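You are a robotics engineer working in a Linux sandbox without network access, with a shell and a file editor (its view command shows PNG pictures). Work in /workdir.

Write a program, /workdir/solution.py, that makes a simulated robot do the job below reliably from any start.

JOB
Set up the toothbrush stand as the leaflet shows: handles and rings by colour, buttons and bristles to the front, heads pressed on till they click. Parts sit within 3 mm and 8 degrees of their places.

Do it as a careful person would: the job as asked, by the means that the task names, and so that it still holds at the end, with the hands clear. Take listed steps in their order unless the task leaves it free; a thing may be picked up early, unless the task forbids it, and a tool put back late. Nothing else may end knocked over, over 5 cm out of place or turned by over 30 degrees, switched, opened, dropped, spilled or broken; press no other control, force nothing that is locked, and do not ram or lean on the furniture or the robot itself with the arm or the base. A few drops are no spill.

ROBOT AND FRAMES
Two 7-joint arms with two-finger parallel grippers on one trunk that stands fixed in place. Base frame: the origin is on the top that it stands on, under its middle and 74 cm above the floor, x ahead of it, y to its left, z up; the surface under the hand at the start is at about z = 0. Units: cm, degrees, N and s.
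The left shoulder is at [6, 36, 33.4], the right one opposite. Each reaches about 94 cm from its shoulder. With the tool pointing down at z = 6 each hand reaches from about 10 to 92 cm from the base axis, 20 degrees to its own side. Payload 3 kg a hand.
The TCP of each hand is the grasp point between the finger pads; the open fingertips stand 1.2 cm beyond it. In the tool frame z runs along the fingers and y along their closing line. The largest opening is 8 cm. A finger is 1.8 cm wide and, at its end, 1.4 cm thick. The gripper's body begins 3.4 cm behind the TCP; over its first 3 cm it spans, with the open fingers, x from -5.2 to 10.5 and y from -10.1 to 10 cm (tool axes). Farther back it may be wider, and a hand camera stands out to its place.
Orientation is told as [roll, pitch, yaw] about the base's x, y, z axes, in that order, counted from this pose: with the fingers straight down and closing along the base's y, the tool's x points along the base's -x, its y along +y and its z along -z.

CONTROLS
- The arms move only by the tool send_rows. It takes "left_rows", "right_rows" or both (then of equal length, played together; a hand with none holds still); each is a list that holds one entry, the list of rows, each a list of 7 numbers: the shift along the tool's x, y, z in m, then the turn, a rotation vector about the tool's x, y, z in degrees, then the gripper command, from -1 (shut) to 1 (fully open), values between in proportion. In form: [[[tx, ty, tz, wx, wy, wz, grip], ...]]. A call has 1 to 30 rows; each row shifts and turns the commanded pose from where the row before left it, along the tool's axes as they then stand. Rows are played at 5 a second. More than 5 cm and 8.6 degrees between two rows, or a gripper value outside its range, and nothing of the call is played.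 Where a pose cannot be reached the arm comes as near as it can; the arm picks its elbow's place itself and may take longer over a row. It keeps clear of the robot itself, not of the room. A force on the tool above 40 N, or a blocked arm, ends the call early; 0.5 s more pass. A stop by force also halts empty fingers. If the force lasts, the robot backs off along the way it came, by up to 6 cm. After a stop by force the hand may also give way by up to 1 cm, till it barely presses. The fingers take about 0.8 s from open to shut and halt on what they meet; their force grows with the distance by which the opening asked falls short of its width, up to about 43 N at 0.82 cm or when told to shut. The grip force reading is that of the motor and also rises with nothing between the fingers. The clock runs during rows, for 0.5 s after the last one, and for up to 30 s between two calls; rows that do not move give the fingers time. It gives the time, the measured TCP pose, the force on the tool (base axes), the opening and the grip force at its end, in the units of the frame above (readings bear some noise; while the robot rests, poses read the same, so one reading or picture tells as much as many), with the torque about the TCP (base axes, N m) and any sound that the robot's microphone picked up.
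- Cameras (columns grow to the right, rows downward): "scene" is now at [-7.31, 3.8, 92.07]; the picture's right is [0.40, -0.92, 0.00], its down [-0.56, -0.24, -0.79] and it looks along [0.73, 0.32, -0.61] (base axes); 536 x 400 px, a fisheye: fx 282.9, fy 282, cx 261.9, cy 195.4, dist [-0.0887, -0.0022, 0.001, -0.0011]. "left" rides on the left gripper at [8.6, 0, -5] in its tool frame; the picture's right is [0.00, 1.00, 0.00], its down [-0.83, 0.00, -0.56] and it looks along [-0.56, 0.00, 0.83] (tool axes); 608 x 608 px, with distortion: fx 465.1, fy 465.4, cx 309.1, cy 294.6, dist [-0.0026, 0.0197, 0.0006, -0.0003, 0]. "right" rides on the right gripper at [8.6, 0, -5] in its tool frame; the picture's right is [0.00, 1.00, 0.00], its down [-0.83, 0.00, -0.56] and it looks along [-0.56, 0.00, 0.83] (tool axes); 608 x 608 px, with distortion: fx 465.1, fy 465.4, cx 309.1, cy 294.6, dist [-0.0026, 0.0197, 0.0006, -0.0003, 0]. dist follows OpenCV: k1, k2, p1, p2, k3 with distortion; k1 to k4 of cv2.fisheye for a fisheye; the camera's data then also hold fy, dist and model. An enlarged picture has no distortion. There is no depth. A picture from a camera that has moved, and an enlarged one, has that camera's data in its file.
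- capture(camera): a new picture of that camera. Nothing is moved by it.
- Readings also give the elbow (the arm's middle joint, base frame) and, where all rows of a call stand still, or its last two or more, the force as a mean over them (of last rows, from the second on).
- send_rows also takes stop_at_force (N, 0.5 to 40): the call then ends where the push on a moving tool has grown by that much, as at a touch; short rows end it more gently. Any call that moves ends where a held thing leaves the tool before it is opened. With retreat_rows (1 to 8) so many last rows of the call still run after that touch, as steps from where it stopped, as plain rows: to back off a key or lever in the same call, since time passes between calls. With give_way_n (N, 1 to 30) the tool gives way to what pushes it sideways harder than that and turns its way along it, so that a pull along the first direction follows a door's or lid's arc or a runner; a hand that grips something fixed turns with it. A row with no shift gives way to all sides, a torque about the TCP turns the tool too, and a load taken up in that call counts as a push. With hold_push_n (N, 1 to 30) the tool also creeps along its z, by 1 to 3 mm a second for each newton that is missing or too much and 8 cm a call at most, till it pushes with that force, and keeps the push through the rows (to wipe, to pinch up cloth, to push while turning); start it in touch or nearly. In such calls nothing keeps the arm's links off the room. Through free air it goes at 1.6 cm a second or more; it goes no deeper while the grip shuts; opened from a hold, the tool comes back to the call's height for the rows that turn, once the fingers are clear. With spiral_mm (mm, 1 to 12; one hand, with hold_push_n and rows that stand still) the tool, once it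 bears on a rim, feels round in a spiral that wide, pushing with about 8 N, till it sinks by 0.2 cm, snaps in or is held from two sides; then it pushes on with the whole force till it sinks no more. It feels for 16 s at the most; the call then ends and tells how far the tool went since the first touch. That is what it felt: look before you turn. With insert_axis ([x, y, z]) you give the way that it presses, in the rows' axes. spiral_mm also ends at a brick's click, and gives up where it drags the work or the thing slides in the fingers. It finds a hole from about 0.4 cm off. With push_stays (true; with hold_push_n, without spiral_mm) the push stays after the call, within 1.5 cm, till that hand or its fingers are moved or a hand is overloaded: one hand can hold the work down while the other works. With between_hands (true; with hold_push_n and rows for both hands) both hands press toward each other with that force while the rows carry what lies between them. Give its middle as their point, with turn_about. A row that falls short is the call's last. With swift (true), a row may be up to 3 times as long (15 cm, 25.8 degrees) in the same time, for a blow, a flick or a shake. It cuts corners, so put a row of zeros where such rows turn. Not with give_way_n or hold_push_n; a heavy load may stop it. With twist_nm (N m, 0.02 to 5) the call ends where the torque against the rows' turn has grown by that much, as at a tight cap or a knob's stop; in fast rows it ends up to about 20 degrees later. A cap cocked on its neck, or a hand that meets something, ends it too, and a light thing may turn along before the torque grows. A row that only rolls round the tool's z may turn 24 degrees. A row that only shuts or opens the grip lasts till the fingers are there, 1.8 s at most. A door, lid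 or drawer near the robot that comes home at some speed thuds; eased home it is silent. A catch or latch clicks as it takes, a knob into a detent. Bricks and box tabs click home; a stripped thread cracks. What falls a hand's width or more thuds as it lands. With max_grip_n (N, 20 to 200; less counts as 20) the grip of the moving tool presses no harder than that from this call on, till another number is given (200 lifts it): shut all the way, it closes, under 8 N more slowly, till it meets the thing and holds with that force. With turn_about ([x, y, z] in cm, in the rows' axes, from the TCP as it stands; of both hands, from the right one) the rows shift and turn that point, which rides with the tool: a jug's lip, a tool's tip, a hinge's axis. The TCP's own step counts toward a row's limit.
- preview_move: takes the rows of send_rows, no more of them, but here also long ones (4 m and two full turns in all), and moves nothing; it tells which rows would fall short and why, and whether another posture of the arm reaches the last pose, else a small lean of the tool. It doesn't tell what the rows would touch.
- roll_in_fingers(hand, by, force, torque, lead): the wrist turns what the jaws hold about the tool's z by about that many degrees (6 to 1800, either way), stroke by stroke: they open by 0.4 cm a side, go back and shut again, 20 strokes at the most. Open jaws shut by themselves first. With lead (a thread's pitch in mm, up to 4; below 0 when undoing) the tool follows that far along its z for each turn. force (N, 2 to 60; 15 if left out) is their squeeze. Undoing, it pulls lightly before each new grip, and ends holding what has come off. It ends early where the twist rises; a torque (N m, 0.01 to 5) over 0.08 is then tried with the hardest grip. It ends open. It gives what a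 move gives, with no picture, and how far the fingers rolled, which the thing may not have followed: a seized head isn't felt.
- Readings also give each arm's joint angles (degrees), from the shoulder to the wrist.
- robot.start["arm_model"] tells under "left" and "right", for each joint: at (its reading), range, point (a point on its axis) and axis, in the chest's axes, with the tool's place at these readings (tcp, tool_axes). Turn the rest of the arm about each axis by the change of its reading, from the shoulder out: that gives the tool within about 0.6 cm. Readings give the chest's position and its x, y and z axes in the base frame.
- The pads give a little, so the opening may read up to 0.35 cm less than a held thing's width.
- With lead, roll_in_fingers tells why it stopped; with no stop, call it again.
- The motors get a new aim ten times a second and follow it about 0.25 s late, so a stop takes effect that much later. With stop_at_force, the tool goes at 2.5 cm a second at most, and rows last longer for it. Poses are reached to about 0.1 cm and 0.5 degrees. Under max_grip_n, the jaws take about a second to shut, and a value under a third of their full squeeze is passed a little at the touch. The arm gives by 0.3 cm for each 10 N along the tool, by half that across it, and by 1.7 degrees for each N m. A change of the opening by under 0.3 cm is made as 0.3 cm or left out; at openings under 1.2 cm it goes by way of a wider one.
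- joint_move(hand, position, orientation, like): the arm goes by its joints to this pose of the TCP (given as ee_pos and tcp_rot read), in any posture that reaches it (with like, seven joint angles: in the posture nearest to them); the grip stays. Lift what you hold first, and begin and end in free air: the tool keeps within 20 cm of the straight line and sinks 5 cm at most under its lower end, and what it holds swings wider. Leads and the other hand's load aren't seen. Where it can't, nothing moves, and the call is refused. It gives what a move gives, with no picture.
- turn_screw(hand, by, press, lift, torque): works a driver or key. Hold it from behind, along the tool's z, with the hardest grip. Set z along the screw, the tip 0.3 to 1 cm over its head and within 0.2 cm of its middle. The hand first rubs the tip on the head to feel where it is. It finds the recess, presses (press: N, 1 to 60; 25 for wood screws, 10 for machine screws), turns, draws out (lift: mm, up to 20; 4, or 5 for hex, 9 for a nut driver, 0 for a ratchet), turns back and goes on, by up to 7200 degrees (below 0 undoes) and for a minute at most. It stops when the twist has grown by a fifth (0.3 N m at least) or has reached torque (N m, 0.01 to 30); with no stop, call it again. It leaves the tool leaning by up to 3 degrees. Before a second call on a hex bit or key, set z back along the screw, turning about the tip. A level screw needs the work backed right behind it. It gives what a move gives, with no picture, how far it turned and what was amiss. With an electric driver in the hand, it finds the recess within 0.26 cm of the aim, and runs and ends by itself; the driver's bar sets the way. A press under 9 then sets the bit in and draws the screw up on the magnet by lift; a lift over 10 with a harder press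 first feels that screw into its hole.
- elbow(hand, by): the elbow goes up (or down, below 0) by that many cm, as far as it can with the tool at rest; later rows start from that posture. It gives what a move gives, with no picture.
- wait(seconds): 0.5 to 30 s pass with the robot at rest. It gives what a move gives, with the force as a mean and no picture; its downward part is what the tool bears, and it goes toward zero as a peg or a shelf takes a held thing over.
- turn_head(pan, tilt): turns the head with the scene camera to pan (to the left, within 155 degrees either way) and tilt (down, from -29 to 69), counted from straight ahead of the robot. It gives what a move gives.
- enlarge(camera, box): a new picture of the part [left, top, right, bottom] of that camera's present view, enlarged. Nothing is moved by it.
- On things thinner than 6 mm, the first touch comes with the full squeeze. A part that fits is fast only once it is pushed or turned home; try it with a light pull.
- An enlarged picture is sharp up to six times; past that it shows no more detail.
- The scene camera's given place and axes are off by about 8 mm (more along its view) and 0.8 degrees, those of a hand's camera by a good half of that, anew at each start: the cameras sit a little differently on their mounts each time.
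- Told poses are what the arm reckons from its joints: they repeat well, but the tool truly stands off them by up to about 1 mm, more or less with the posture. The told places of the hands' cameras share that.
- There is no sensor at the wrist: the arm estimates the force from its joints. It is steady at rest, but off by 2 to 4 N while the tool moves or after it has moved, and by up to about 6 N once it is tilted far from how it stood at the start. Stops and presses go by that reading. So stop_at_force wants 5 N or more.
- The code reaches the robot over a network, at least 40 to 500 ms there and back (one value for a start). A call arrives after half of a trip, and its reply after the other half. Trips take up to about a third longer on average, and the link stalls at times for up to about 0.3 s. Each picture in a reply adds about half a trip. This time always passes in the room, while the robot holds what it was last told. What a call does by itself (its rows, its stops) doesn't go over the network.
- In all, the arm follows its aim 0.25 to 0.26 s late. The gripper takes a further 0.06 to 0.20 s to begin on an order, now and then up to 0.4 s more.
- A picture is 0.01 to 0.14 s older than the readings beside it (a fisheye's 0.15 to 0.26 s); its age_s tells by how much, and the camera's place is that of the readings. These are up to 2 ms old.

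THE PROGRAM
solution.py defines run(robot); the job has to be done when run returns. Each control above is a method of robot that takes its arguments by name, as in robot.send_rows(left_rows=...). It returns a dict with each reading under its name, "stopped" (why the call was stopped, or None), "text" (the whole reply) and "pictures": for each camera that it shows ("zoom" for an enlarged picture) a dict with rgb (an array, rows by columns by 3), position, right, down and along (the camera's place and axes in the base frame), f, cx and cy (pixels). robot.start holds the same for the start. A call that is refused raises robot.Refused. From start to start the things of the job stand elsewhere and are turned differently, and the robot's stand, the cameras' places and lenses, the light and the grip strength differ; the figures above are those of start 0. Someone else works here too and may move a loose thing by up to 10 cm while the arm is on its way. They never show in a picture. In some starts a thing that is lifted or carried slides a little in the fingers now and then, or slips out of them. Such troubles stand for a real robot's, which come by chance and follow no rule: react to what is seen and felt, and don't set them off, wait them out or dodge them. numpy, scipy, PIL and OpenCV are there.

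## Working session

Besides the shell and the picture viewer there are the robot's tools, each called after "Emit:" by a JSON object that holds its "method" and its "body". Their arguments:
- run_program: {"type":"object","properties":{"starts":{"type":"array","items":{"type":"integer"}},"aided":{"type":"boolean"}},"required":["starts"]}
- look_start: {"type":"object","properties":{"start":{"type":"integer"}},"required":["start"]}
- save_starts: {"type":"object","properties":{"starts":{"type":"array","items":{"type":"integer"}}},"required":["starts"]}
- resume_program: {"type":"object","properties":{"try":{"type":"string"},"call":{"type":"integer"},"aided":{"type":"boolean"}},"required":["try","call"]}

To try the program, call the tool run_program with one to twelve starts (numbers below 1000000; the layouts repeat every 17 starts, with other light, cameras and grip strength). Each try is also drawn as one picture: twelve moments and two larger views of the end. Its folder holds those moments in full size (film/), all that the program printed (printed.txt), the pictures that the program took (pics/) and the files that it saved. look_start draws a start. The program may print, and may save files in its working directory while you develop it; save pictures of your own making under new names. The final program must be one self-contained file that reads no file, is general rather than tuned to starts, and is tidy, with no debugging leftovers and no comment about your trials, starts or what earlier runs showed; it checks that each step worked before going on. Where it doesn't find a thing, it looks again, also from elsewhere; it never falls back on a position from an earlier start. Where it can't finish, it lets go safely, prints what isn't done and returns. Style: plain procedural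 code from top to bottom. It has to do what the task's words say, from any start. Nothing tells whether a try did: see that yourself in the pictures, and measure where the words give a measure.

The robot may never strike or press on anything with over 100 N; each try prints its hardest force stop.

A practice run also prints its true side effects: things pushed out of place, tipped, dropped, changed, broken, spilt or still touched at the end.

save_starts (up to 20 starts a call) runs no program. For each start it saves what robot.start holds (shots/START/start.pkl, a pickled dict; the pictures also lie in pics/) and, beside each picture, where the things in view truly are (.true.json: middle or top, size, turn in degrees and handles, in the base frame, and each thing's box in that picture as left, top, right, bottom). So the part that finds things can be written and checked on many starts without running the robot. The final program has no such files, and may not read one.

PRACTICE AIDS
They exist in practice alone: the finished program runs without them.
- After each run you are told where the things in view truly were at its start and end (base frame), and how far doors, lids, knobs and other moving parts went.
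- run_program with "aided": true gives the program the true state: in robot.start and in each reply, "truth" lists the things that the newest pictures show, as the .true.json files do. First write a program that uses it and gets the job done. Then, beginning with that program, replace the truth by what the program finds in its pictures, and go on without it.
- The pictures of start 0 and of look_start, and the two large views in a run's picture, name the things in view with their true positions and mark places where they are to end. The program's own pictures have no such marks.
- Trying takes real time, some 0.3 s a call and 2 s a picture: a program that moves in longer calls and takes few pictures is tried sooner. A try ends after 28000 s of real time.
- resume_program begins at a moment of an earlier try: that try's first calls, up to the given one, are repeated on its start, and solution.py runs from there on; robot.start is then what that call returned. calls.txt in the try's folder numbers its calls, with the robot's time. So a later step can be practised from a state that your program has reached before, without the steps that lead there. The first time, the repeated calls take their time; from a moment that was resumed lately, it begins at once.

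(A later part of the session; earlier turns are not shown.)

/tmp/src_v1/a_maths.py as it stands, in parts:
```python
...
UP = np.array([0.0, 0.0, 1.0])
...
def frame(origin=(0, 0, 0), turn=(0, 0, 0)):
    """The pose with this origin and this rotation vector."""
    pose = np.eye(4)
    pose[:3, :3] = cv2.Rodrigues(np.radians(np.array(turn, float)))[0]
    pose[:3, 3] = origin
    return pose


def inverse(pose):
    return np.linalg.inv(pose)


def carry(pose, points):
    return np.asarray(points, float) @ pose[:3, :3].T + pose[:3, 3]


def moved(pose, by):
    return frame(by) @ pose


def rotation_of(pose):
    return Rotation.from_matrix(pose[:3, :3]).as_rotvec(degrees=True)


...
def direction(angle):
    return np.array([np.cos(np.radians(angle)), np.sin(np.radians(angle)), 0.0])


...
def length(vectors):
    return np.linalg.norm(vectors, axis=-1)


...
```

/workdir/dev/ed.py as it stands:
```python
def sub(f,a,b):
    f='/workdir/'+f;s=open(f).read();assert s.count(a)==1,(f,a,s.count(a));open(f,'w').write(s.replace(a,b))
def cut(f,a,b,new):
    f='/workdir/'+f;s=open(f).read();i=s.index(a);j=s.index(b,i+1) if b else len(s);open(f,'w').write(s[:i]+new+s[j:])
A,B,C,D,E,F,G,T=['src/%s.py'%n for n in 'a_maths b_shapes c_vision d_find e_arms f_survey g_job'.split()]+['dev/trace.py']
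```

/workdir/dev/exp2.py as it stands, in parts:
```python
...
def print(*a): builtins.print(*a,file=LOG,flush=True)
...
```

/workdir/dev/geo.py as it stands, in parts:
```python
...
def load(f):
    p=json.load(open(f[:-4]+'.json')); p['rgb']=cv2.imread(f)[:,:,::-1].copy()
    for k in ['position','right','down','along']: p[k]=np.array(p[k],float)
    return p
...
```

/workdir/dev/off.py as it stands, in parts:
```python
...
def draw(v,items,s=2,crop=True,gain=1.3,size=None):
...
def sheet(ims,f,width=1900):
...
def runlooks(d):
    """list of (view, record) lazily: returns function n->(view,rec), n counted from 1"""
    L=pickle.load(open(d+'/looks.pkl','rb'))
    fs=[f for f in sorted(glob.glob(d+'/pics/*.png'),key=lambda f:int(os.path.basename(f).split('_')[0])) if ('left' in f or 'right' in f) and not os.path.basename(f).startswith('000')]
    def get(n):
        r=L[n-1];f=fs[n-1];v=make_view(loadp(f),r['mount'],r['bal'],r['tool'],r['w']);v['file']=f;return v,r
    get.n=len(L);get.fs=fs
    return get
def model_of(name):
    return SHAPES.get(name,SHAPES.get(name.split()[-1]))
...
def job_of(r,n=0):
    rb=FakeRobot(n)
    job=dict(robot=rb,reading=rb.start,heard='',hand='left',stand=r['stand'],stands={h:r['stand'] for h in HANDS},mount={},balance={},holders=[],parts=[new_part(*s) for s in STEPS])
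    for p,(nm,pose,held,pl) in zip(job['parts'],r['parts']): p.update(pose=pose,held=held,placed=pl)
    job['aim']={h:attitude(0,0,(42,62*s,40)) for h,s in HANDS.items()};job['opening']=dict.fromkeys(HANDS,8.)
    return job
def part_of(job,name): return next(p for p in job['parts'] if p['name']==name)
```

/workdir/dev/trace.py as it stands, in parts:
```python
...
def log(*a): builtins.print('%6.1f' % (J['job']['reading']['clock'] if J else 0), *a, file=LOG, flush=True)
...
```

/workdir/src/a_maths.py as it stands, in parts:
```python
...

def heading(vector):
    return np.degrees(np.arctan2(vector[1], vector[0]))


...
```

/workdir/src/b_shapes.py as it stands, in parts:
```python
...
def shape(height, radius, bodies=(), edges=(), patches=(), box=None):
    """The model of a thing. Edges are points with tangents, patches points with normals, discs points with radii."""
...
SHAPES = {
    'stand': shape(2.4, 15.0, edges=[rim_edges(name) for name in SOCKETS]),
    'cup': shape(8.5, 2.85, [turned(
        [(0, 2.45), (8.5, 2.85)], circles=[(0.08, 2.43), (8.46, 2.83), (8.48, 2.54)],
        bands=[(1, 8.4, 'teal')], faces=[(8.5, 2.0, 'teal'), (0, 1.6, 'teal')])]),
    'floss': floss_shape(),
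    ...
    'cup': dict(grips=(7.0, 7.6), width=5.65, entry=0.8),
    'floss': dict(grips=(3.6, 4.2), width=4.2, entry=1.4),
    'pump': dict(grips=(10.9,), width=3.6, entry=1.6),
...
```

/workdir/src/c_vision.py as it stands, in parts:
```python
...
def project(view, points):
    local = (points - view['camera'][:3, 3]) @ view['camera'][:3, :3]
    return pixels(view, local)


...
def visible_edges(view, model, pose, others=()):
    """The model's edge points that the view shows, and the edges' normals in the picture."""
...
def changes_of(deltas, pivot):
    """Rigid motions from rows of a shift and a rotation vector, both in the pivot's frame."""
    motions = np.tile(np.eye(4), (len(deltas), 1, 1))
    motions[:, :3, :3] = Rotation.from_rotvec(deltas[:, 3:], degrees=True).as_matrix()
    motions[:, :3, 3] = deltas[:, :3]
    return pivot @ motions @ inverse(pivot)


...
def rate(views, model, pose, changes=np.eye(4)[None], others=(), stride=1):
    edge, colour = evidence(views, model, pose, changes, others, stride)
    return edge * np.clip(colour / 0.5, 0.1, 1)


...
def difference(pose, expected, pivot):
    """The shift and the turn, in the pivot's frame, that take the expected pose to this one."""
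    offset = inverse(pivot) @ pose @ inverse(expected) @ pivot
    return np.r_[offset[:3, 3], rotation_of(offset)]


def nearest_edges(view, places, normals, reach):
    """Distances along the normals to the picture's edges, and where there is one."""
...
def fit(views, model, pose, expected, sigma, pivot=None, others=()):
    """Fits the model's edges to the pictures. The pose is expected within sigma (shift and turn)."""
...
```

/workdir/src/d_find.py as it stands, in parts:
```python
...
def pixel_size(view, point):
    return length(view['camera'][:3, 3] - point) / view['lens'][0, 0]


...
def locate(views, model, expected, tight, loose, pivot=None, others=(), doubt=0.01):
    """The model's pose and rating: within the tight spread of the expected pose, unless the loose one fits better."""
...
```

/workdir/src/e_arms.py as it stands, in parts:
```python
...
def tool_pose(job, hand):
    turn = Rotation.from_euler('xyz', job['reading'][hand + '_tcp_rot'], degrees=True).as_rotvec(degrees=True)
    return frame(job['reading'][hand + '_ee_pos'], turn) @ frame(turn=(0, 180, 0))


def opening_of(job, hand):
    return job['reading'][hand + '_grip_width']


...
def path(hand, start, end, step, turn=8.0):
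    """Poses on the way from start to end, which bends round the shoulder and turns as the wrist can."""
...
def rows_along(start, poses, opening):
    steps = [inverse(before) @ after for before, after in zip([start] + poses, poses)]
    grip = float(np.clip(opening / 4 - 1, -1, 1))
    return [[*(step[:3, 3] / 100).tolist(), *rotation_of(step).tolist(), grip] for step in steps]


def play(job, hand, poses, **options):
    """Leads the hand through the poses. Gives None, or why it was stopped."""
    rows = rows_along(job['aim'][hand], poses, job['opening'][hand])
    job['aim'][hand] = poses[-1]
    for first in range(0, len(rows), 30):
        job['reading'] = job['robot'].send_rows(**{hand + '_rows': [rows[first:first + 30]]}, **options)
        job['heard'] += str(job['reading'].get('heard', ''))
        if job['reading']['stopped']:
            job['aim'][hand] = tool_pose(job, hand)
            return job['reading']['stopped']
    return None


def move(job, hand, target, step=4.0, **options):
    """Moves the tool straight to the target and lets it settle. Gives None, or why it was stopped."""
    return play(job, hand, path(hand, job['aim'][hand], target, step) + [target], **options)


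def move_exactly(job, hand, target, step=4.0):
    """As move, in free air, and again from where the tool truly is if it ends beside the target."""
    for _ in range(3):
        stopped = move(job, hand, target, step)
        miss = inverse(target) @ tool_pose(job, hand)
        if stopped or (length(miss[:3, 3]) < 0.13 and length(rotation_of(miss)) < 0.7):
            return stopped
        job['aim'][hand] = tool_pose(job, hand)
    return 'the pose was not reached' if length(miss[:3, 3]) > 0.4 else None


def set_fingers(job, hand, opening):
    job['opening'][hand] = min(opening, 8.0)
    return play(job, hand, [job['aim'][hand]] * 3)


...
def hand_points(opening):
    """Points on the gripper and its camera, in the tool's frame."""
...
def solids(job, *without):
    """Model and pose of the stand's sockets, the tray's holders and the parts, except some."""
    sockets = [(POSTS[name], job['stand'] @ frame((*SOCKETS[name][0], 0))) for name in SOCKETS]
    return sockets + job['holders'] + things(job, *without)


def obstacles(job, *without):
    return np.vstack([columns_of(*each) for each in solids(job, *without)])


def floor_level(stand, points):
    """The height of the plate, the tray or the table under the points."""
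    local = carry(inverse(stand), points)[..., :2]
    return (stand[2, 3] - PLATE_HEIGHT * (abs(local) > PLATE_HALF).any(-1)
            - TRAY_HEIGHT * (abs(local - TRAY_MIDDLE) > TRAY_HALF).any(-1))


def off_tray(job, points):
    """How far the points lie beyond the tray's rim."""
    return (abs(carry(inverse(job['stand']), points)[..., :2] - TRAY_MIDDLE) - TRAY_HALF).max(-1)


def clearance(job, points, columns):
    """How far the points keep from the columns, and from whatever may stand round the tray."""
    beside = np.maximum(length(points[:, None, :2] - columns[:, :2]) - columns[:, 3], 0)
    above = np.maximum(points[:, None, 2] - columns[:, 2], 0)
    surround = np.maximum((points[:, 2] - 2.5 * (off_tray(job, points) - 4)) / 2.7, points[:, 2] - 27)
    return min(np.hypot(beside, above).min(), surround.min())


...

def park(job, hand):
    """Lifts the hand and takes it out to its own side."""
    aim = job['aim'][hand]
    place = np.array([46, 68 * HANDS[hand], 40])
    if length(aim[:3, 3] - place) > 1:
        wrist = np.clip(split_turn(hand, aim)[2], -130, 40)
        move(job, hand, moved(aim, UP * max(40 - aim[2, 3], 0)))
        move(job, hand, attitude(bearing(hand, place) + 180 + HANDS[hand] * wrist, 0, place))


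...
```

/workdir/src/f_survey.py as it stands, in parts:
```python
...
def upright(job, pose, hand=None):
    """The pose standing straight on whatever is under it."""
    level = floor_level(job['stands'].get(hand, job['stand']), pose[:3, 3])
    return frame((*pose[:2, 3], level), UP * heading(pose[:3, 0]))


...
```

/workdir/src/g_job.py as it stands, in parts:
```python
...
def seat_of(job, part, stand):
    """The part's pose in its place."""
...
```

View /workdir/view/a.png

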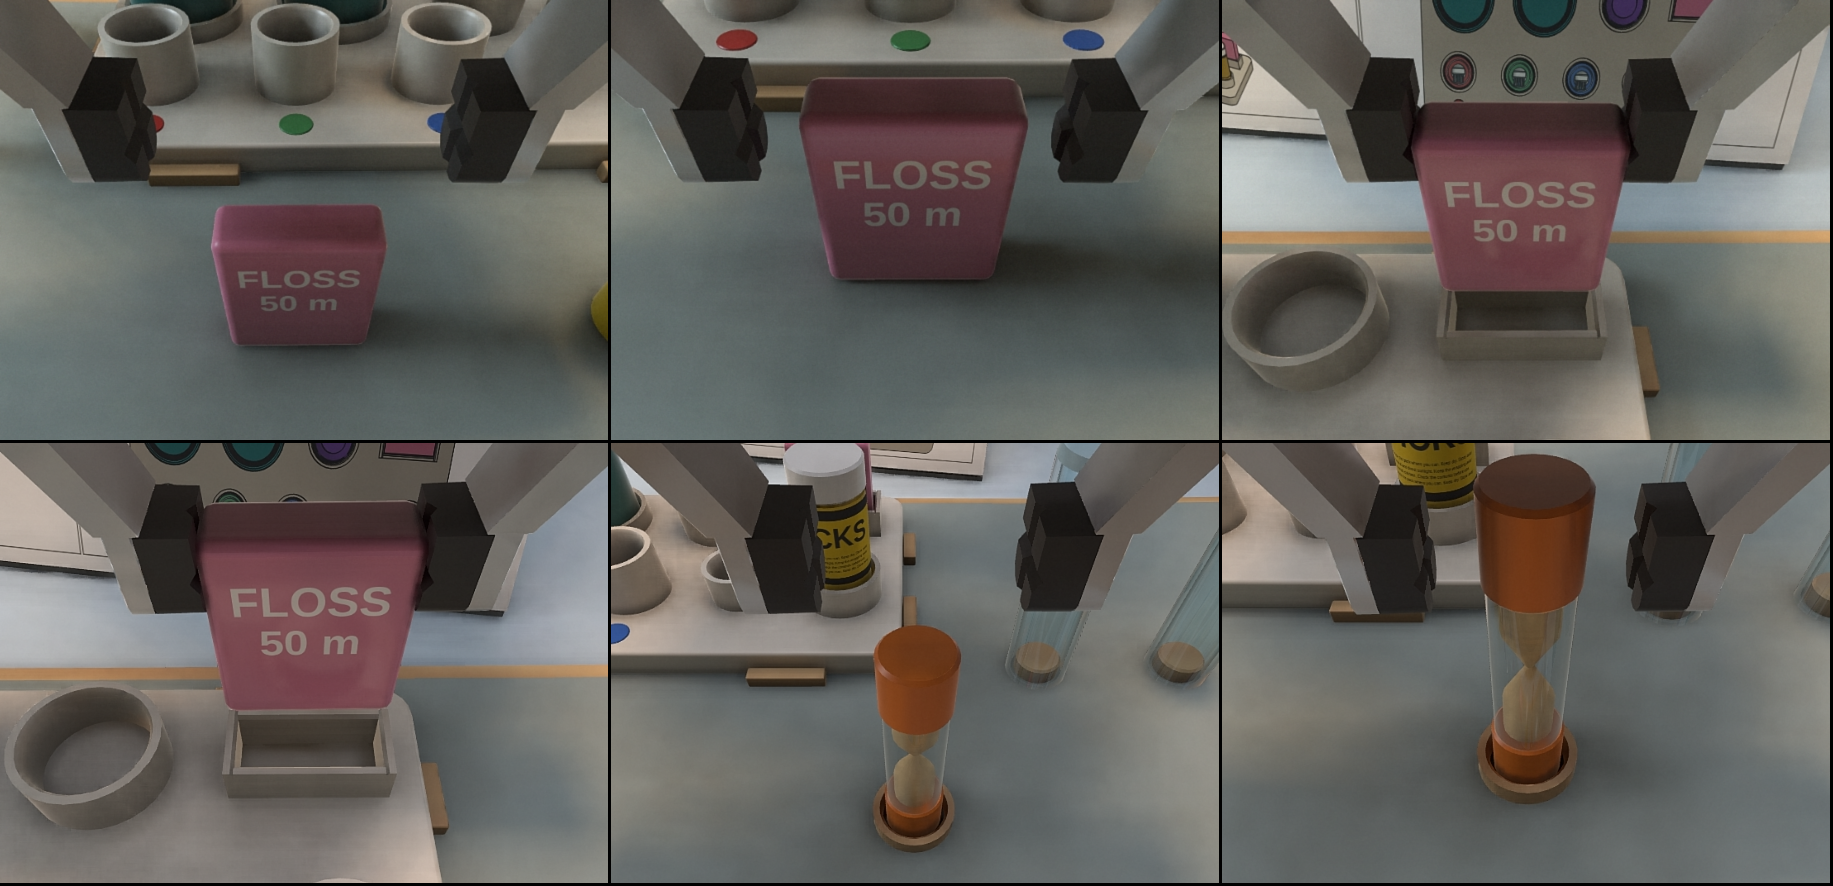

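```bash
cd /workdir && cp -r src /tmp/src_016 && cat > /tmp/e2.py <<'EOF'
exec(open('/workdir/dev/ed.py').read())
sub(A,'''def heading(vector):''','''def is_near(pose, other, shift, turn):
    offset = inverse(other) @ pose
    return length(offset[:3, 3]) < shift and length(rotation_of(offset)) < turn


def heading(vector):''')
cut(E,'def play(job','def move(job','''def play(job, hand, poses, **options):
    """Leads the hand through the poses. Gives None, or why it did not get there."""
    for first in range(0, len(poses), 30):
        stretch = poses[first:first + 30]
        rows = rows_along(job['aim'][hand], stretch, job['opening'][hand])
        job['reading'] = job['robot'].send_rows(**{hand + '_rows': [rows]}, **options)
        job['heard'] += str(job['reading'].get('heard', ''))
        job['aim'][hand] = stretch[-1]
        short = 'hold_push_n' not in options and not is_near(tool_pose(job, hand), stretch[-1], 0.8, 4)
        if job['reading']['stopped'] or short:
            job['aim'][hand] = tool_pose(job, hand)
            return job['reading']['stopped'] or 'the arm fell short'
    return None


''')
cut(E,'def move_exactly(job','def set_fingers(job','''def move_exactly(job, hand, target, step=4.0):
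    """As move, in free air, and again from where the tool truly is if it ends beside the target."""
    for _ in range(3):
        stopped = move(job, hand, target, step)
        if stopped or is_near(tool_pose(job, hand), target, 0.13, 0.7):
            return stopped
        job['aim'][hand] = tool_pose(job, hand)
    return None if is_near(tool_pose(job, hand), target, 0.4, 2) else 'the pose was not reached'


''')
cut(E,'def clearance(job','def park(job','''def surroundings(job, points, margin=0.0):
    """How high things may stand at the points, for all that is known: flat on the tray, and rising round it."""
    return np.minimum(2.5 * (off_tray(job, points) + margin - 4), 27)


def clearance(job, points, columns):
    """How far the points keep from the columns, and from whatever may stand round the tray."""
    beside = np.maximum(length(points[:, None, :2] - columns[:, :2]) - columns[:, 3], 0)
    above = np.maximum(points[:, None, 2] - columns[:, 2], 0)
    surround = np.maximum((points[:, 2] - 2.5 * (off_tray(job, points) - 4)) / 2.7, points[:, 2] - 27)
    return min(np.hypot(beside, above).min(), surround.min())


def needed_rise(job, points, columns, margin):
    """How far the points have to rise to pass over everything by the margin."""
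    near = length(points[:, None, :2] - columns[:, :2]) < columns[:, 3] + margin
    tops = np.max([(near * columns[:, 2]).max(1), surroundings(job, points), floor_level(job['stand'], points)], axis=0)
    return (tops + margin - points[:, 2]).max()


def travel(job, hand, target, load=None):
    """Goes to the target over everything on the way. A load, a part in the hand, is kept as low as that allows."""
    start, points, margin, step = job['aim'][hand], hand_points(opening_of(job, hand)), 2.5, 3.4
    if load is not None:
        discs = load['model']['discs']
        rims = np.vstack([discs[:, :3] + discs[:, 3:] * direction(angle) for angle in range(0, 360, 45)])
        points, margin, step = np.vstack([points, carry(load['held'], rims)]), 2.0, 2.2
    columns = obstacles(job, load)
    stations = [start] + path(hand, start, moved(target, UP * (start[2, 3] - target[2, 3])), step)
    rises = np.array([needed_rise(job, carry(pose, points), columns, margin) for pose in stations])
    rises[0] = max(rises[0], 0)
    last = slice(None) if load is None else -1
    rises[last] = np.maximum(rises[last], target[2, 3] - start[2, 3])
    index = np.arange(len(rises))
    rises = (rises - step * abs(index[:, None] - index)).max(1)
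    rises = np.minimum(np.maximum.accumulate(rises), np.maximum.accumulate(rises[::-1])[::-1])
    stations = [moved(pose, UP * rise) for pose, rise in zip(stations, rises)]
    return ((rises[0] > 0.05 and move(job, hand, stations[0], 1.4 * step)) or play(job, hand, stations[1:] + stations[-1:])
            or move_exactly(job, hand, target, 1.4 * step))


''')
sub(E,'''def surroundings(job, points, margin=0.0):''','''def surroundings(job, points):''')
sub(E,'''(off_tray(job, points) + margin - 4), 27)''','''(off_tray(job, points) - 3), 27)''')
sub(B,"'floss': dict(grips=(3.6, 4.2)","'floss': dict(grips=(3.5, 3.8)")
EOF
python /tmp/e2.py && cat > /tmp/v.py <<'EOF'
exec(open('/workdir/dev/off.py').read())
g=runlooks('runs/016_start103');v,r=g(67)
nm,_,held,_=[p for p in r['parts'] if p[2] is not None][0]
m=SHAPES['head'];T=r['tool'];e=T@held
a=fit([v],m,e,e,(0.06,0.08,0.06,1,.4,.01),T)
b,rb=locate([v],m,e,(0.06, 0.08, 0.06, 1.0, 0.4, .01),(0.3, 0.1, 0.6, 1.2, 4, .01),pivot=T,doubt=.02)
print(rate([v],m,a),rb,difference(a,e,T).round(2),difference(b,e,T).round(2))
ims=[draw(v,[(m,p)],3,gain=2) for p in (a,b)]
g=runlooks('runs/016_start105');v,r=g(80)
nm,_,held,_=[p for p in r['parts'] if p[2] is not None][0]
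m=SHAPES['cover'];T=r['tool'];e=T@held
a=fit([v],m,e,e,(0.06,0.08,0.06,1,.4,.01),T)
b,rb=locate([v],m,e,(0.06, 0.08, 0.06, 1.0, 0.4, .01),(0.3, 0.1, 0.6, 1.2, 4, .01),pivot=T,doubt=.02)
print(rate([v],m,a),rb,difference(a,e,T).round(2),difference(b,e,T).round(2))
ims+=[draw(v,[(m,p)],2.3,gain=1) for p in (a,b)]
sheet(ims,'view/a.png',1900)
EOF
python /tmp/v.py
```

```text
[0.35528401] 0.5122046985931907 [-0.02 -0.01 -0.01  0.57 -0.04 -0.  ] [-0.    0.03  0.4   1.04 -6.05  0.  ]
[0.4405488] 0.5605856605123033 [-0.02 -0.    0.02  0.04  0.11  0.  ] [-0.    0.01 -0.51 -0.09 -2.26 -0.  ]
```

View /workdir/view/a.png

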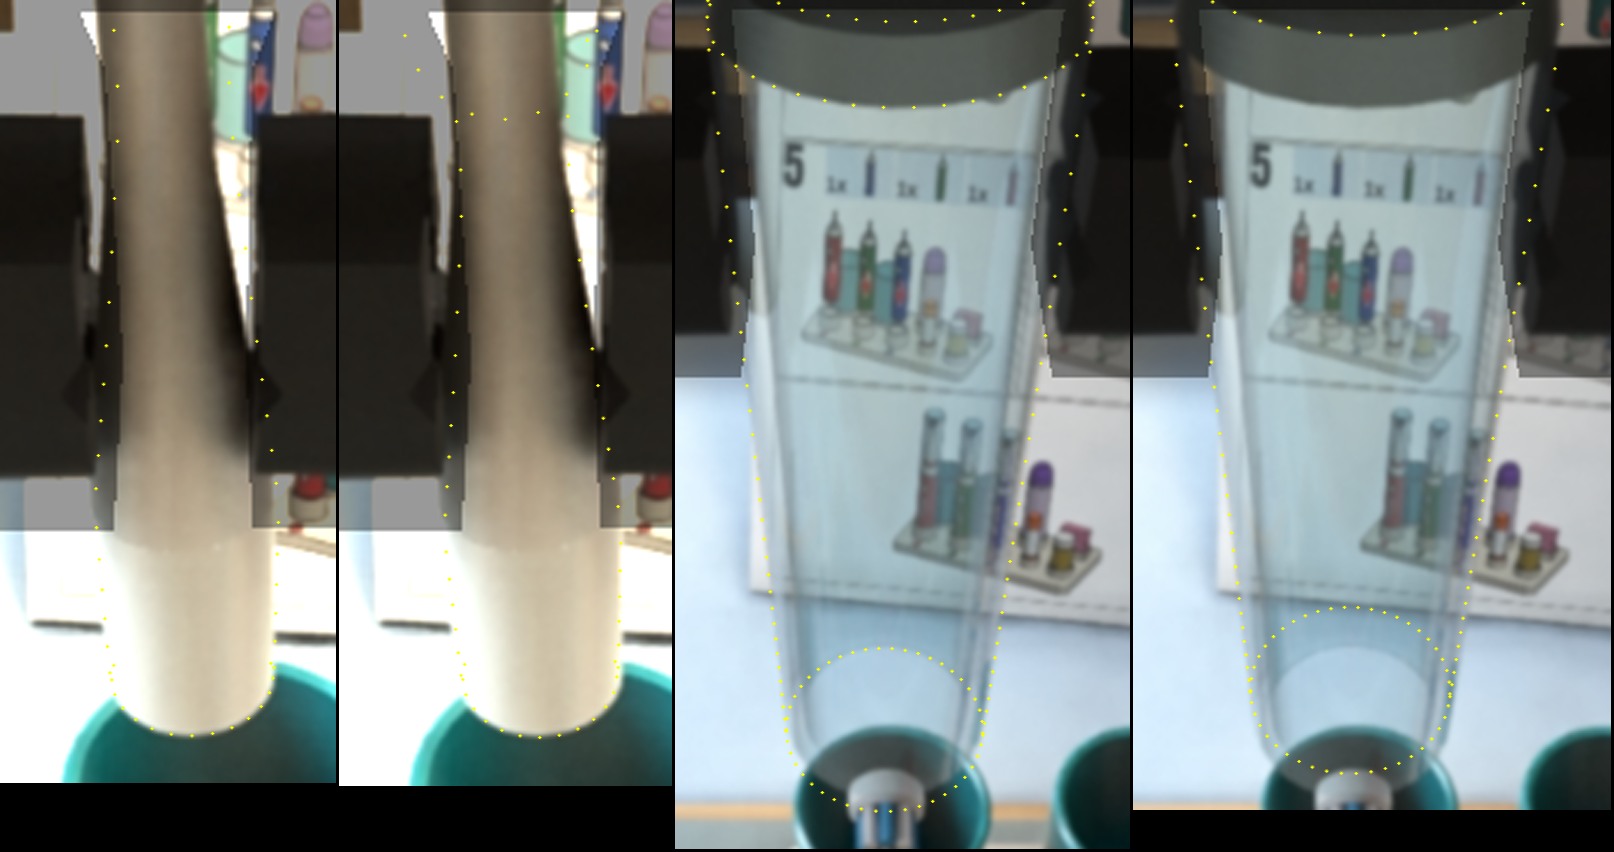

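```bash
cd /workdir && cat > /tmp/t.py <<'EOF'
exec(open('/workdir/dev/off.py').read())
import re,collections,multiprocessing as mp
cv2.setNumThreads(1)
def rims(m): return dict(m,bodies=[dict(b,sides=np.zeros((0,3))) for b in m['bodies']])
def one(d):
    g=runlooks(d);out=[];res=[]
    last=None
    for n in range(17,g.n+1):
        v,r=None,None
        L=pickle.load(open(d+'/looks.pkl','rb')) if n==17 else L
        r=L[n-1];h=[p for p in r['parts'] if p[2] is not None]
        if not h or h[0][0]==last: 
            if not h: last=None
            continue
        nm,_,held,_=h[0];last=nm
        v,r=g(n);m=model_of(nm);T=r['tool'];e=T@held
        a=fit([v],m,e,e,(0.06,0.08,0.06,1,.4,.01),T)
        ch=changes_of(np.outer([0,-.8,-.5,-.3,.3,.5,.8],(0,0,1,0,0,0)),T)
        rs=[rate([v],rims(m),fit([v],m,c@a,c@a,(0.06,0.08,0.06,1,.4,.01),T))[0] for c in ch]
        out.append((nm.split()[-1],d[-8:],n,rs))
        if nm.split()[-1] in('head','cover'):
            mm=dict(m,edges=np.zeros((0,6)))
            P,N=visible_edges(v,mm,a);px=project(v,P);dist,ok=nearest_edges(v,px,N,3)
            loc=carry(inverse(a),P);ax=project(v,carry(a,loc*(0,0,1)));s=np.sign(((px-ax)*N).sum(1))
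            for z,dd,o,p in zip(loc[:,2],dist*s,ok,P):
                if o: res.append((nm.split()[-1],round(z,2),dd*pixel_size(v,p)))
    return out,res
ds=[d for d in sorted(glob.glob('runs/016_*'))]
with mp.Pool(2) as P: R=P.map(one,ds)
K=collections.defaultdict(list)
for o,_ in R:
    for k,d,n,rs in o:K[k].append(rs); 
for k,a in K.items():
    a=np.array(a);print(k,len(a),'true lowest',np.sort(a[:,0])[:4].round(2),'med %.2f'%np.median(a[:,0]),'displaced highest',np.sort(a[:,1:].ravel())[::-1][:4].round(2),'med %.2f'%np.median(a[:,1:]))
Z=collections.defaultdict(list)
for _,res in R:
    for k,z,d in res:Z[k,z].append(d)
for k in('head','cover'): print(k,' '.join('%.1f:%.3f'%(z,np.median(v)) for (kk,z),v in sorted(Z.items()) if kk==k and len(v)>8))
EOF
python /tmp/t.py
```

```text
cup 22 true lowest [0.19 0.25 0.29 0.36] med 0.63 displaced highest [0.44 0.44 0.42 0.42] med 0.08
floss 11 true lowest [0.18 0.22 0.55 0.61] med 0.64 displaced highest [0.73 0.71 0.63 0.56] med 0.26
pump 11 true lowest [0.77 0.79 0.79 0.79] med 0.81 displaced highest [0.67 0.67 0.67 0.63] med 0.32
pot 11 true lowest [0.67 0.69 0.7  0.72] med 0.76 displaced highest [0.55 0.54 0.53 0.49] med 0.31
timer 11 true lowest [0.54 0.54 0.56 0.56] med 0.63 displaced highest [0.45 0.42 0.4  0.37] med 0.11
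handle 34 true lowest [-0.01  0.    0.31  0.33] med 0.64 displaced highest [0.58 0.57 0.54 0.53] med 0.21
ring 27 true lowest [0.09 0.1  0.56 0.57] med 0.64 displaced highest [0.3  0.3  0.28 0.28] med 0.11
head 27 true lowest [0.17 0.17 0.19 0.2 ] med 0.22 displaced highest [0.18 0.17 0.14 0.14] med 0.04
cover 27 true lowest [0.12 0.13 0.17 0.21] med 0.35 displaced highest [0.37 0.35 0.33 0.3 ] med 0.15
head 0.2:-0.000 0.5:-0.000 0.5:-0.001 0.8:0.004 1.1:0.003 1.4:0.011 1.4:-0.002 1.7:0.004 4.6:-0.005 5.0:0.003 5.2:-0.001 5.5:0.002
cover 0.1:-0.001 0.5:0.002 0.8:0.004 1.1:0.003 1.4:0.002 1.7:0.005 2.0:0.005 2.3:0.005 2.6:0.006 2.9:0.003 3.2:0.004 3.5:0.003 3.8:0.005 4.1:0.001 4.4:0.003 4.8:0.002 5.1:0.001 5.4:0.003 5.7:0.000 6.0:-0.001 6.3:0.000
```

```bash
cd /workdir && cat >> /tmp/t.py <<'EOF'
lim=dict(cup=.4,floss=.3,handle=.4,ring=.3,cover=.2,head=0,pump=0,pot=0,timer=0)
ims=[]
for (o,_),dd in zip(R,ds):
    for k,d,n,rs in o:
        if rs[0]<lim[k]:
            print(k,d,n,np.round(rs,2),[l for l in open(dd+'/log.txt') if 'held#%d '%n in l][0][8:120].strip())
            if k in('ring','cup','cover'):
                v,r=runlooks(dd)(n);nm,_,held,_=[p for p in r['parts'] if p[2] is not None][0];m=model_of(nm);T=r['tool'];e=T@held
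                ims.append(draw(v,[(m,fit([v],m,e,e,(0.06,0.08,0.06,1,.4,.01),T))],size=440,gain=1.1))
sheet(ims,'view/a.png',1900)
EOF
python /tmp/t.py | tail -n +12
```

```text
ring start101 56 [0.1  0.03 0.07 0.   0.07 0.13 0.01] held#56 [0.1, 0.09, 0.12] [-0.1, -0.1, -0.0] 0.64 w 1.92  | T [-0.1, 0.2, -0.0] y45.0 l1
floss start102 27 [0.18 0.17 0.19 0.24 0.38 0.71 0.31] held#27 [-0.06, 0.05, 0.52] [-0.2, 1.0, -0.0] 0.71 w 4.12  | T [0.1, 0.1, -0.0] y90.0 l0
handle start102 44 [0.34 0.23 0.27 0.5  0.23 0.18 0.17] held#44 [-0.05, 0.04, -0.12] [-0.4, 0.4, 0.0] 0.75 w 2.6  | T [0.0, 0.0, 0.1] y91.0 l0
floss art10206 27 [0.22 0.09 0.11 0.23 0.52 0.56 0.73] held#27 [-0.12, 0.02, 0.64] [0.1, 0.2, 0.0] 0.74 w 4.11  | T [0.1, 0.0, 0.0] y90.0 l1
handle art10206 44 [0.34 0.22 0.36 0.53 0.24 0.19 0.22] held#44 [-0.01, -0.03, -0.11] [-0.7, 0.2, -0.0] 0.73 w 2.62  | T [0.0, -0.1, 0.1] y91.0 l1
handle art10206 52 [0.33 0.03 0.08 0.2  0.17 0.04 0.05] held#52 [0.06, -0.08, 0.05] [-0.2, -0.2, -0.0] 0.60 w 2.57  | T [0.0, -0.1, 0.0] y96.0 l0
cup start103 23 [0.19 0.06 0.05 0.07 0.16 0.06 0.02] held#23 [0.07, 0.02, 0.03] [-0.1, -0.1, 0.0] 0.47 w 5.61  | T [0.0, 0.1, -0.1] y45.0 l0
handle start103 51 [0.37 0.19 0.36 0.57 0.25 0.18 0.21] held#51 [-0.08, 0.03, -0.15] [0.5, 0.0, 0.0] 0.77 w 2.61  | T [-0.0, 0.1, 0.0] y89.0 l1
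cup start106 19 [0.36 0.01 0.16 0.42 0.17 0.05 0.03] held#19 [-0.02, -0.0, -0.13] [0.4, -0.1, -0.0] 0.73 w 5.6  | T [0.0, -0.1, -0.1] y120.0 l1
handle start106 51 [0.36 0.17 0.31 0.46 0.28 0.17 0.21] held#51 [-0.07, -0.01, -0.13] [-0.1, 0.8, -0.0] 0.72 w 2.62  | T [0.2, -0.1, -0.0] y92.0 l0
handle start107 47 [0.31 0.23 0.39 0.48 0.23 0.16 0.18] held#47 [-0.06, 0.04, -0.13] [0.3, 0.0, -0.0] 0.71 w 2.6  | T [0.0, 0.1, 0.1] y92.0 l1
ring start107 55 [ 0.09  0.13  0.02 -0.02  0.12  0.08 -0.06] held#55 [0.09, 0.05, 0.06] [-0.2, -0.1, 0.0] 0.66 w 1.92  | T [0.0, 0.0, 0.0] y90.0 l0
cover start107 84 [0.13 0.1  0.13 0.21 0.22 0.11 0.03] held#84 [0.07, 0.01, 0.14] [0.2, -0.2, -0.0] 0.51 w 2.91  | T [0.0, -0.0, 0.1] y15.0 l1
handle _start14 51 [ 0.   -0.   -0.    0.01  0.    0.    0.  ] held#51 [-0.01, 0.01, 0.01] [0.3, -0.1, 0.0] 0.00 w 2.59  | T [-2.0, -2.1, 5.1] y-156.0 l130 <<<
handle _start15 52 [-0.01 -0.01 -0.01 -0.01 -0.   -0.   -0.  ] held#52 [0.01, 0.01, 0.01] [0.2, 0.0, -0.0] -0.01 w 2.59  | T [-3.0, -0.0, 1.7] y60.0 l61 <<<
cup 6_start7 19 [0.29 0.08 0.1  0.15 0.15 0.08 0.07] held#19 [-0.08, -0.02, -0.04] [0.0, -0.1, -0.0] 0.62 w 5.63  | T [-0.0, -0.0, -0.2] y60.0 l0
cup 6_start7 23 [0.25 0.08 0.08 0.32 0.09 0.07 0.03] held#23 [-0.12, 0.0, -0.1] [-0.4, -0.3, 0.0] 0.53 w 5.63  | T [-0.0, -0.1, -0.2] y45.0 l1
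cover 6_start7 83 [ 0.17  0.11  0.2   0.18  0.09  0.03 -0.  ] held#83 [-0.0, -0.0, 0.01] [-0.0, -0.2, 0.0] 0.36 w 2.91  | T [0.0, 0.1, 0.0] y15.0 l1
cover 6_start7 87 [0.12 0.1  0.07 0.15 0.09 0.09 0.01] held#87 [-0.08, 0.01, 0.02] [-0.0, -0.5, -0.0] 0.39 w 2.91  | T [-0.0, -0.0, -0.1] y45.0 l0
```

View /workdir/view/a.png

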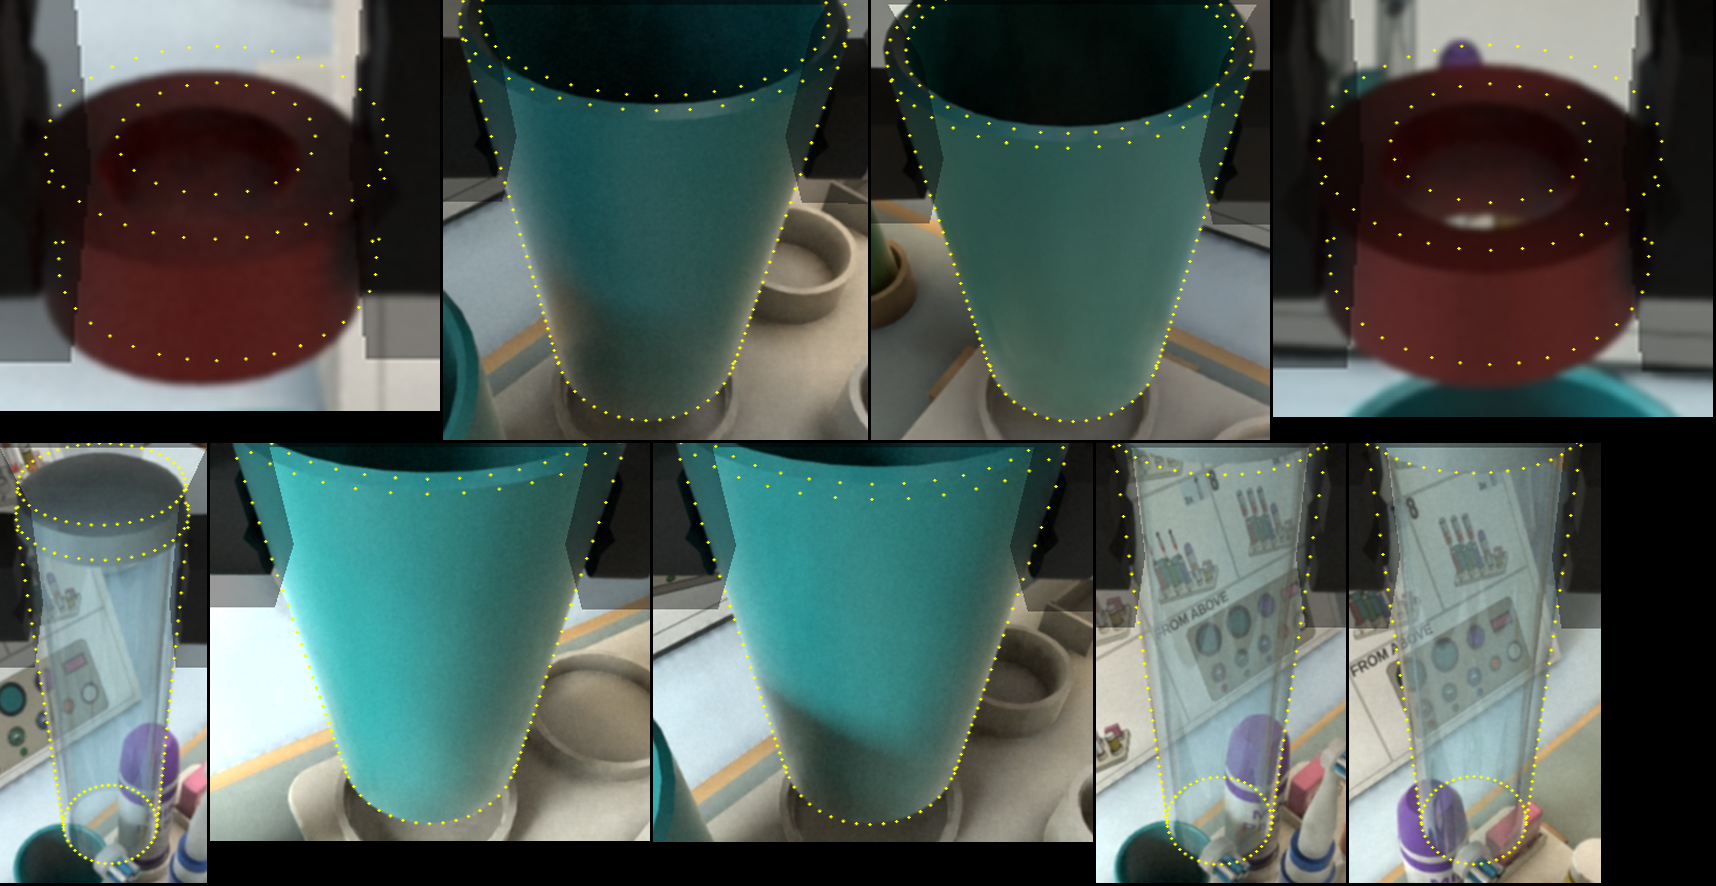

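```bash
cd /workdir && cat > /tmp/t.py <<'EOF'
exec(open('/workdir/dev/off.py').read())
import re,collections,multiprocessing as mp
cv2.setNumThreads(1)
def mh(v,m,e,T,turn,swing,doubt):
    p,r=locate([v],m,e,(0.06,0.08,0.06,1.0,0.4,turn),(0.15,0.1,0.5,1.2,swing,turn),pivot=T,doubt=doubt)
    return p if r>.25 and difference(p,e,T)[2]>-.3 else e
SIM={'none':(0,0),'slide.4':(.4,0),'slide.9':(.9,0),'swing4':(0,4),'both':(.5,-3)}
VAR=[(1.5,.02),(4,.02),(2.5,.02)]
def one(d):
    g=runlooks(d);out=[];last=None;L=pickle.load(open(d+'/looks.pkl','rb'))
    for n in range(17,g.n+1):
        r=L[n-1];h=[p for p in r['parts'] if p[2] is not None]
        if not h or h[0][0]==last: 
            if not h: last=None
            continue
        nm,_,held,_=h[0];last=nm;k=nm.split()[-1]
        if k not in('head','cover','ring','handle','cup') or (nm=='blue handle' and d[-2:] in('14','15')): continue
        if k in('ring','handle','cup') and not nm.startswith(('red','first')): continue
        v,r=g(n);m=model_of(nm);T=r['tool'];e=T@held
        for s,(dz,a) in SIM.items():
            e2=T@inverse(frame((0,0,dz),(0,a,0)))@held
            for var in VAR:
                p=mh(v,m,e2,T,.01,*var);out.append((k,s,var,length((p-e)[:2,3]),abs((p-e)[2,3])))
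    return out
ds=[d for d in sorted(glob.glob('runs/016_*'))]
with mp.Pool(2) as P: R=sum(P.map(one,ds),[])
K=collections.defaultdict(list)
for k,s,var,a,b in R:K[k,var,s].append((a,b))
for k in('head','cover','ring','handle','cup'):
    for var in VAR: print(k,var,' | '.join('%s xy>.25:%d z>.3:%d/%d'%(s,(np.array(K[k,var,s])[:,0]>.25).sum(),(np.array(K[k,var,s])[:,1]>.3).sum(),len(K[k,var,s])) for s in SIM))
EOF
time python /tmp/t.py
```

```text
head (1.5, 0.02) none xy>.25:0 z>.3:0/27 | slide.4 xy>.25:0 z>.3:0/27 | slide.9 xy>.25:0 z>.3:0/27 | swing4 xy>.25:9 z>.3:8/27 | both xy>.25:3 z>.3:0/27
head (4, 0.02) none xy>.25:1 z>.3:2/27 | slide.4 xy>.25:2 z>.3:1/27 | slide.9 xy>.25:0 z>.3:0/27 | swing4 xy>.25:8 z>.3:6/27 | both xy>.25:1 z>.3:0/27
head (2.5, 0.02) none xy>.25:0 z>.3:0/27 | slide.4 xy>.25:0 z>.3:0/27 | slide.9 xy>.25:1 z>.3:0/27 | swing4 xy>.25:7 z>.3:6/27 | both xy>.25:3 z>.3:0/27
cover (1.5, 0.02) none xy>.25:0 z>.3:0/27 | slide.4 xy>.25:0 z>.3:9/27 | slide.9 xy>.25:1 z>.3:21/27 | swing4 xy>.25:22 z>.3:3/27 | both xy>.25:11 z>.3:18/27
cover (4, 0.02) none xy>.25:0 z>.3:0/27 | slide.4 xy>.25:0 z>.3:10/27 | slide.9 xy>.25:6 z>.3:19/27 | swing4 xy>.25:18 z>.3:1/27 | both xy>.25:8 z>.3:14/27
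cover (2.5, 0.02) none xy>.25:0 z>.3:0/27 | slide.4 xy>.25:1 z>.3:9/27 | slide.9 xy>.25:0 z>.3:21/27 | swing4 xy>.25:17 z>.3:1/27 | both xy>.25:9 z>.3:14/27
ring (1.5, 0.02) none xy>.25:0 z>.3:0/9 | slide.4 xy>.25:0 z>.3:0/9 | slide.9 xy>.25:0 z>.3:0/9 | swing4 xy>.25:0 z>.3:0/9 | both xy>.25:0 z>.3:0/9
ring (4, 0.02) none xy>.25:0 z>.3:0/9 | slide.4 xy>.25:0 z>.3:0/9 | slide.9 xy>.25:0 z>.3:0/9 | swing4 xy>.25:0 z>.3:0/9 | both xy>.25:0 z>.3:0/9
ring (2.5, 0.02) none xy>.25:0 z>.3:0/9 | slide.4 xy>.25:0 z>.3:0/9 | slide.9 xy>.25:0 z>.3:0/9 | swing4 xy>.25:0 z>.3:0/9 | both xy>.25:0 z>.3:0/9
handle (1.5, 0.02) none xy>.25:0 z>.3:0/11 | slide.4 xy>.25:0 z>.3:1/11 | slide.9 xy>.25:0 z>.3:0/11 | swing4 xy>.25:11 z>.3:0/11 | both xy>.25:0 z>.3:0/11
handle (4, 0.02) none xy>.25:0 z>.3:0/11 | slide.4 xy>.25:0 z>.3:1/11 | slide.9 xy>.25:0 z>.3:1/11 | swing4 xy>.25:0 z>.3:0/11 | both xy>.25:0 z>.3:0/11
handle (2.5, 0.02) none xy>.25:0 z>.3:0/11 | slide.4 xy>.25:0 z>.3:1/11 | slide.9 xy>.25:0 z>.3:0/11 | swing4 xy>.25:1 z>.3:0/11 | both xy>.25:0 z>.3:0/11
cup (1.5, 0.02) none xy>.25:0 z>.3:0/11 | slide.4 xy>.25:0 z>.3:0/11 | slide.9 xy>.25:0 z>.3:2/11 | swing4 xy>.25:4 z>.3:0/11 | both xy>.25:2 z>.3:3/11
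cup (4, 0.02) none xy>.25:0 z>.3:0/11 | slide.4 xy>.25:0 z>.3:0/11 | slide.9 xy>.25:0 z>.3:2/11 | swing4 xy>.25:0 z>.3:0/11 | both xy>.25:1 z>.3:1/11
cup (2.5, 0.02) none xy>.25:0 z>.3:0/11 | slide.4 xy>.25:0 z>.3:0/11 | slide.9 xy>.25:0 z>.3:2/11 | swing4 xy>.25:2 z>.3:0/11 | both xy>.25:0 z>.3:0/11
real	0m37.096s
user	1m4.337s
sys	0m0.505s
```

```bash
cd /workdir && cat > /tmp/t.py <<'EOF'
exec(open('/workdir/dev/off.py').read())
import re,collections,multiprocessing as mp
cv2.setNumThreads(1)
def brush(colour):
    parts=[(SHAPES[colour+' handle'],0),(SHAPES[colour+' ring'],12.4),(SHAPES['head'],13.2)]
    return shape(20.1,1.35,[dict(b,pose=frame(UP*z)@b['pose']) for m,z in parts for b in m['bodies']])
def one(d):
    g=runlooks(d);out=[];last=None;L=pickle.load(open(d+'/looks.pkl','rb'))
    for n in range(17,g.n+1):
        r=L[n-1];h=[p for p in r['parts'] if p[2] is not None]
        if not h or h[0][0]==last: 
            if not h: last=None
            continue
        nm,_,held,_=h[0];last=nm;c,k=nm.split()[0],nm.split()[-1]
        if k!='cover': continue
        v,r=g(n);job=job_of(r);T=r['tool'];st=r['stand']
        hd=part_of(job,c+' handle');nom=seat_of(job,hd,st)
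        oth=solids(job,*[p for p in job['parts'] if p['socket']==c])+[(SHAPES['cover'],T@held)]
        oth1=solids(job,hd)+[(SHAPES['cover'],T@held)]
        tr=min((t for t in r['truth'] if 'handle' in t['name']),key=lambda t:length(np.array(t['centre'][:2])-nom[:2,3]))
        res=[]
        for m,e,o in((hd['model'],upright(job,hd['pose']),oth1),(hd['model'],nom,oth1),(brush(c),nom,oth)):
            p,rt=locate([v],m,e,(0.1,0.1,0.05,0.3,0.3,0.01),(0.15,0.15,0.08,2,2,0.01),others=o)
            res.append(np.r_[(carry(p,UP*16)-carry(nom,UP*16))[:2],rt])
        out.append((d[-6:],c,np.round(np.array(tr['centre'][:2])-nom[:2,3],2),np.round(res,2).tolist()))
    return out
ds=[d for d in sorted(glob.glob('runs/016_*'))]
with mp.Pool(2) as P: R=sum(P.map(one,ds),[])
for r in R: print(*r)
EOF
time python /tmp/t.py
```

```text
art101 red [-0.02 -0.06] [[0.08, -0.09, 0.69], [0.08, -0.08, 0.68], [0.06, -0.07, 0.72]]
art101 green [-0.07 -0.  ] [[0.05, -0.04, 0.47], [0.05, -0.04, 0.47], [0.07, -0.06, 0.67]]
art101 blue [-0.11 -0.04] [[-0.19, 0.03, 0.35], [-0.18, 0.03, 0.38], [-0.01, -0.01, 0.7]]
art102 red [0.01 0.04] [[0.04, 0.03, 0.77], [0.04, 0.03, 0.77], [0.07, 0.04, 0.78]]
art102 green [0.01 0.04] [[0.01, 0.05, 0.61], [0.0, 0.05, 0.62], [0.01, 0.05, 0.66]]
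art102 blue [0.01 0.14] [[-0.01, 0.04, 0.71], [-0.01, 0.04, 0.71], [0.0, 0.06, 0.74]]
t10206 red [ 0.02 -0.03] [[-0.01, 0.0, 0.75], [-0.01, 0.01, 0.75], [0.03, 0.01, 0.75]]
t10206 green [ 0.13 -0.03] [[0.03, -0.02, 0.59], [0.03, -0.02, 0.59], [0.03, -0.02, 0.64]]
t10206 blue [ 0.04 -0.03] [[-0.16, -0.11, 0.63], [0.05, 0.02, 0.67], [0.06, 0.03, 0.75]]
art103 red [-0.07 -0.02] [[-0.08, -0.04, 0.68], [-0.09, -0.04, 0.68], [-0.04, -0.04, 0.75]]
art103 green [-0.05  0.08] [[-0.17, 0.19, 0.4], [-0.16, 0.17, 0.38], [-0.01, 0.06, 0.61]]
art103 blue [-0.03  0.08] [[-0.14, -0.11, 0.5], [-0.12, -0.14, 0.51], [-0.01, 0.06, 0.74]]
art104 red [-0.07  0.06] [[-0.11, -0.04, 0.74], [-0.11, -0.04, 0.74], [-0.08, -0.03, 0.77]]
art104 green [-0.03  0.16] [[-0.05, 0.04, 0.61], [-0.04, 0.04, 0.62], [-0.04, 0.02, 0.68]]
art104 blue [0.11 0.06] [[0.1, -0.02, 0.63], [0.1, -0.02, 0.63], [0.09, -0.03, 0.7]]
art105 red [0.02 0.01] [[0.08, -0.01, 0.74], [0.05, 0.01, 0.66], [0.06, 0.0, 0.77]]
art105 green [0.02 0.01] [[0.09, 0.01, 0.62], [0.08, 0.0, 0.63], [0.09, 0.01, 0.68]]
art105 blue [-0.07  0.01] [[-0.09, -0.16, 0.42], [-0.07, -0.09, 0.39], [0.03, 0.01, 0.63]]
art106 red [ 0.17 -0.01] [[0.13, -0.03, 0.77], [0.13, -0.02, 0.75], [0.15, -0.02, 0.77]]
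art106 green [ 0.06 -0.01] [[0.05, 0.0, 0.64], [0.04, 0.01, 0.63], [0.07, -0.0, 0.66]]
art106 blue [ 0.04 -0.01] [[-0.08, -0.16, 0.59], [-0.09, -0.16, 0.6], [0.1, 0.03, 0.76]]
art107 red [0.11 0.08] [[0.06, -0.0, 0.66], [0.06, -0.01, 0.66], [0.08, 0.0, 0.75]]
art107 green [0.19 0.08] [[0.06, 0.03, 0.6], [0.07, 0.03, 0.58], [0.08, 0.03, 0.71]]
art107 blue [0.16 0.08] [[-0.05, -0.22, 0.33], [-0.0, -0.16, 0.35], [0.06, -0.02, 0.7]]
start7 red [ 0.02 -0.03] [[0.04, -0.03, 0.7], [0.04, -0.03, 0.71], [0.04, -0.03, 0.75]]
start7 green [-0.    0.07] [[-0.03, 0.05, 0.7], [-0.03, 0.05, 0.69], [-0.03, 0.04, 0.71]]
start7 blue [ 0.07 -0.03] [[-0.0, 0.01, 0.67], [-0.0, 0.01, 0.67], [-0.01, 0.01, 0.7]]
real	0m9.121s
user	0m15.241s
sys	0m0.381s
```

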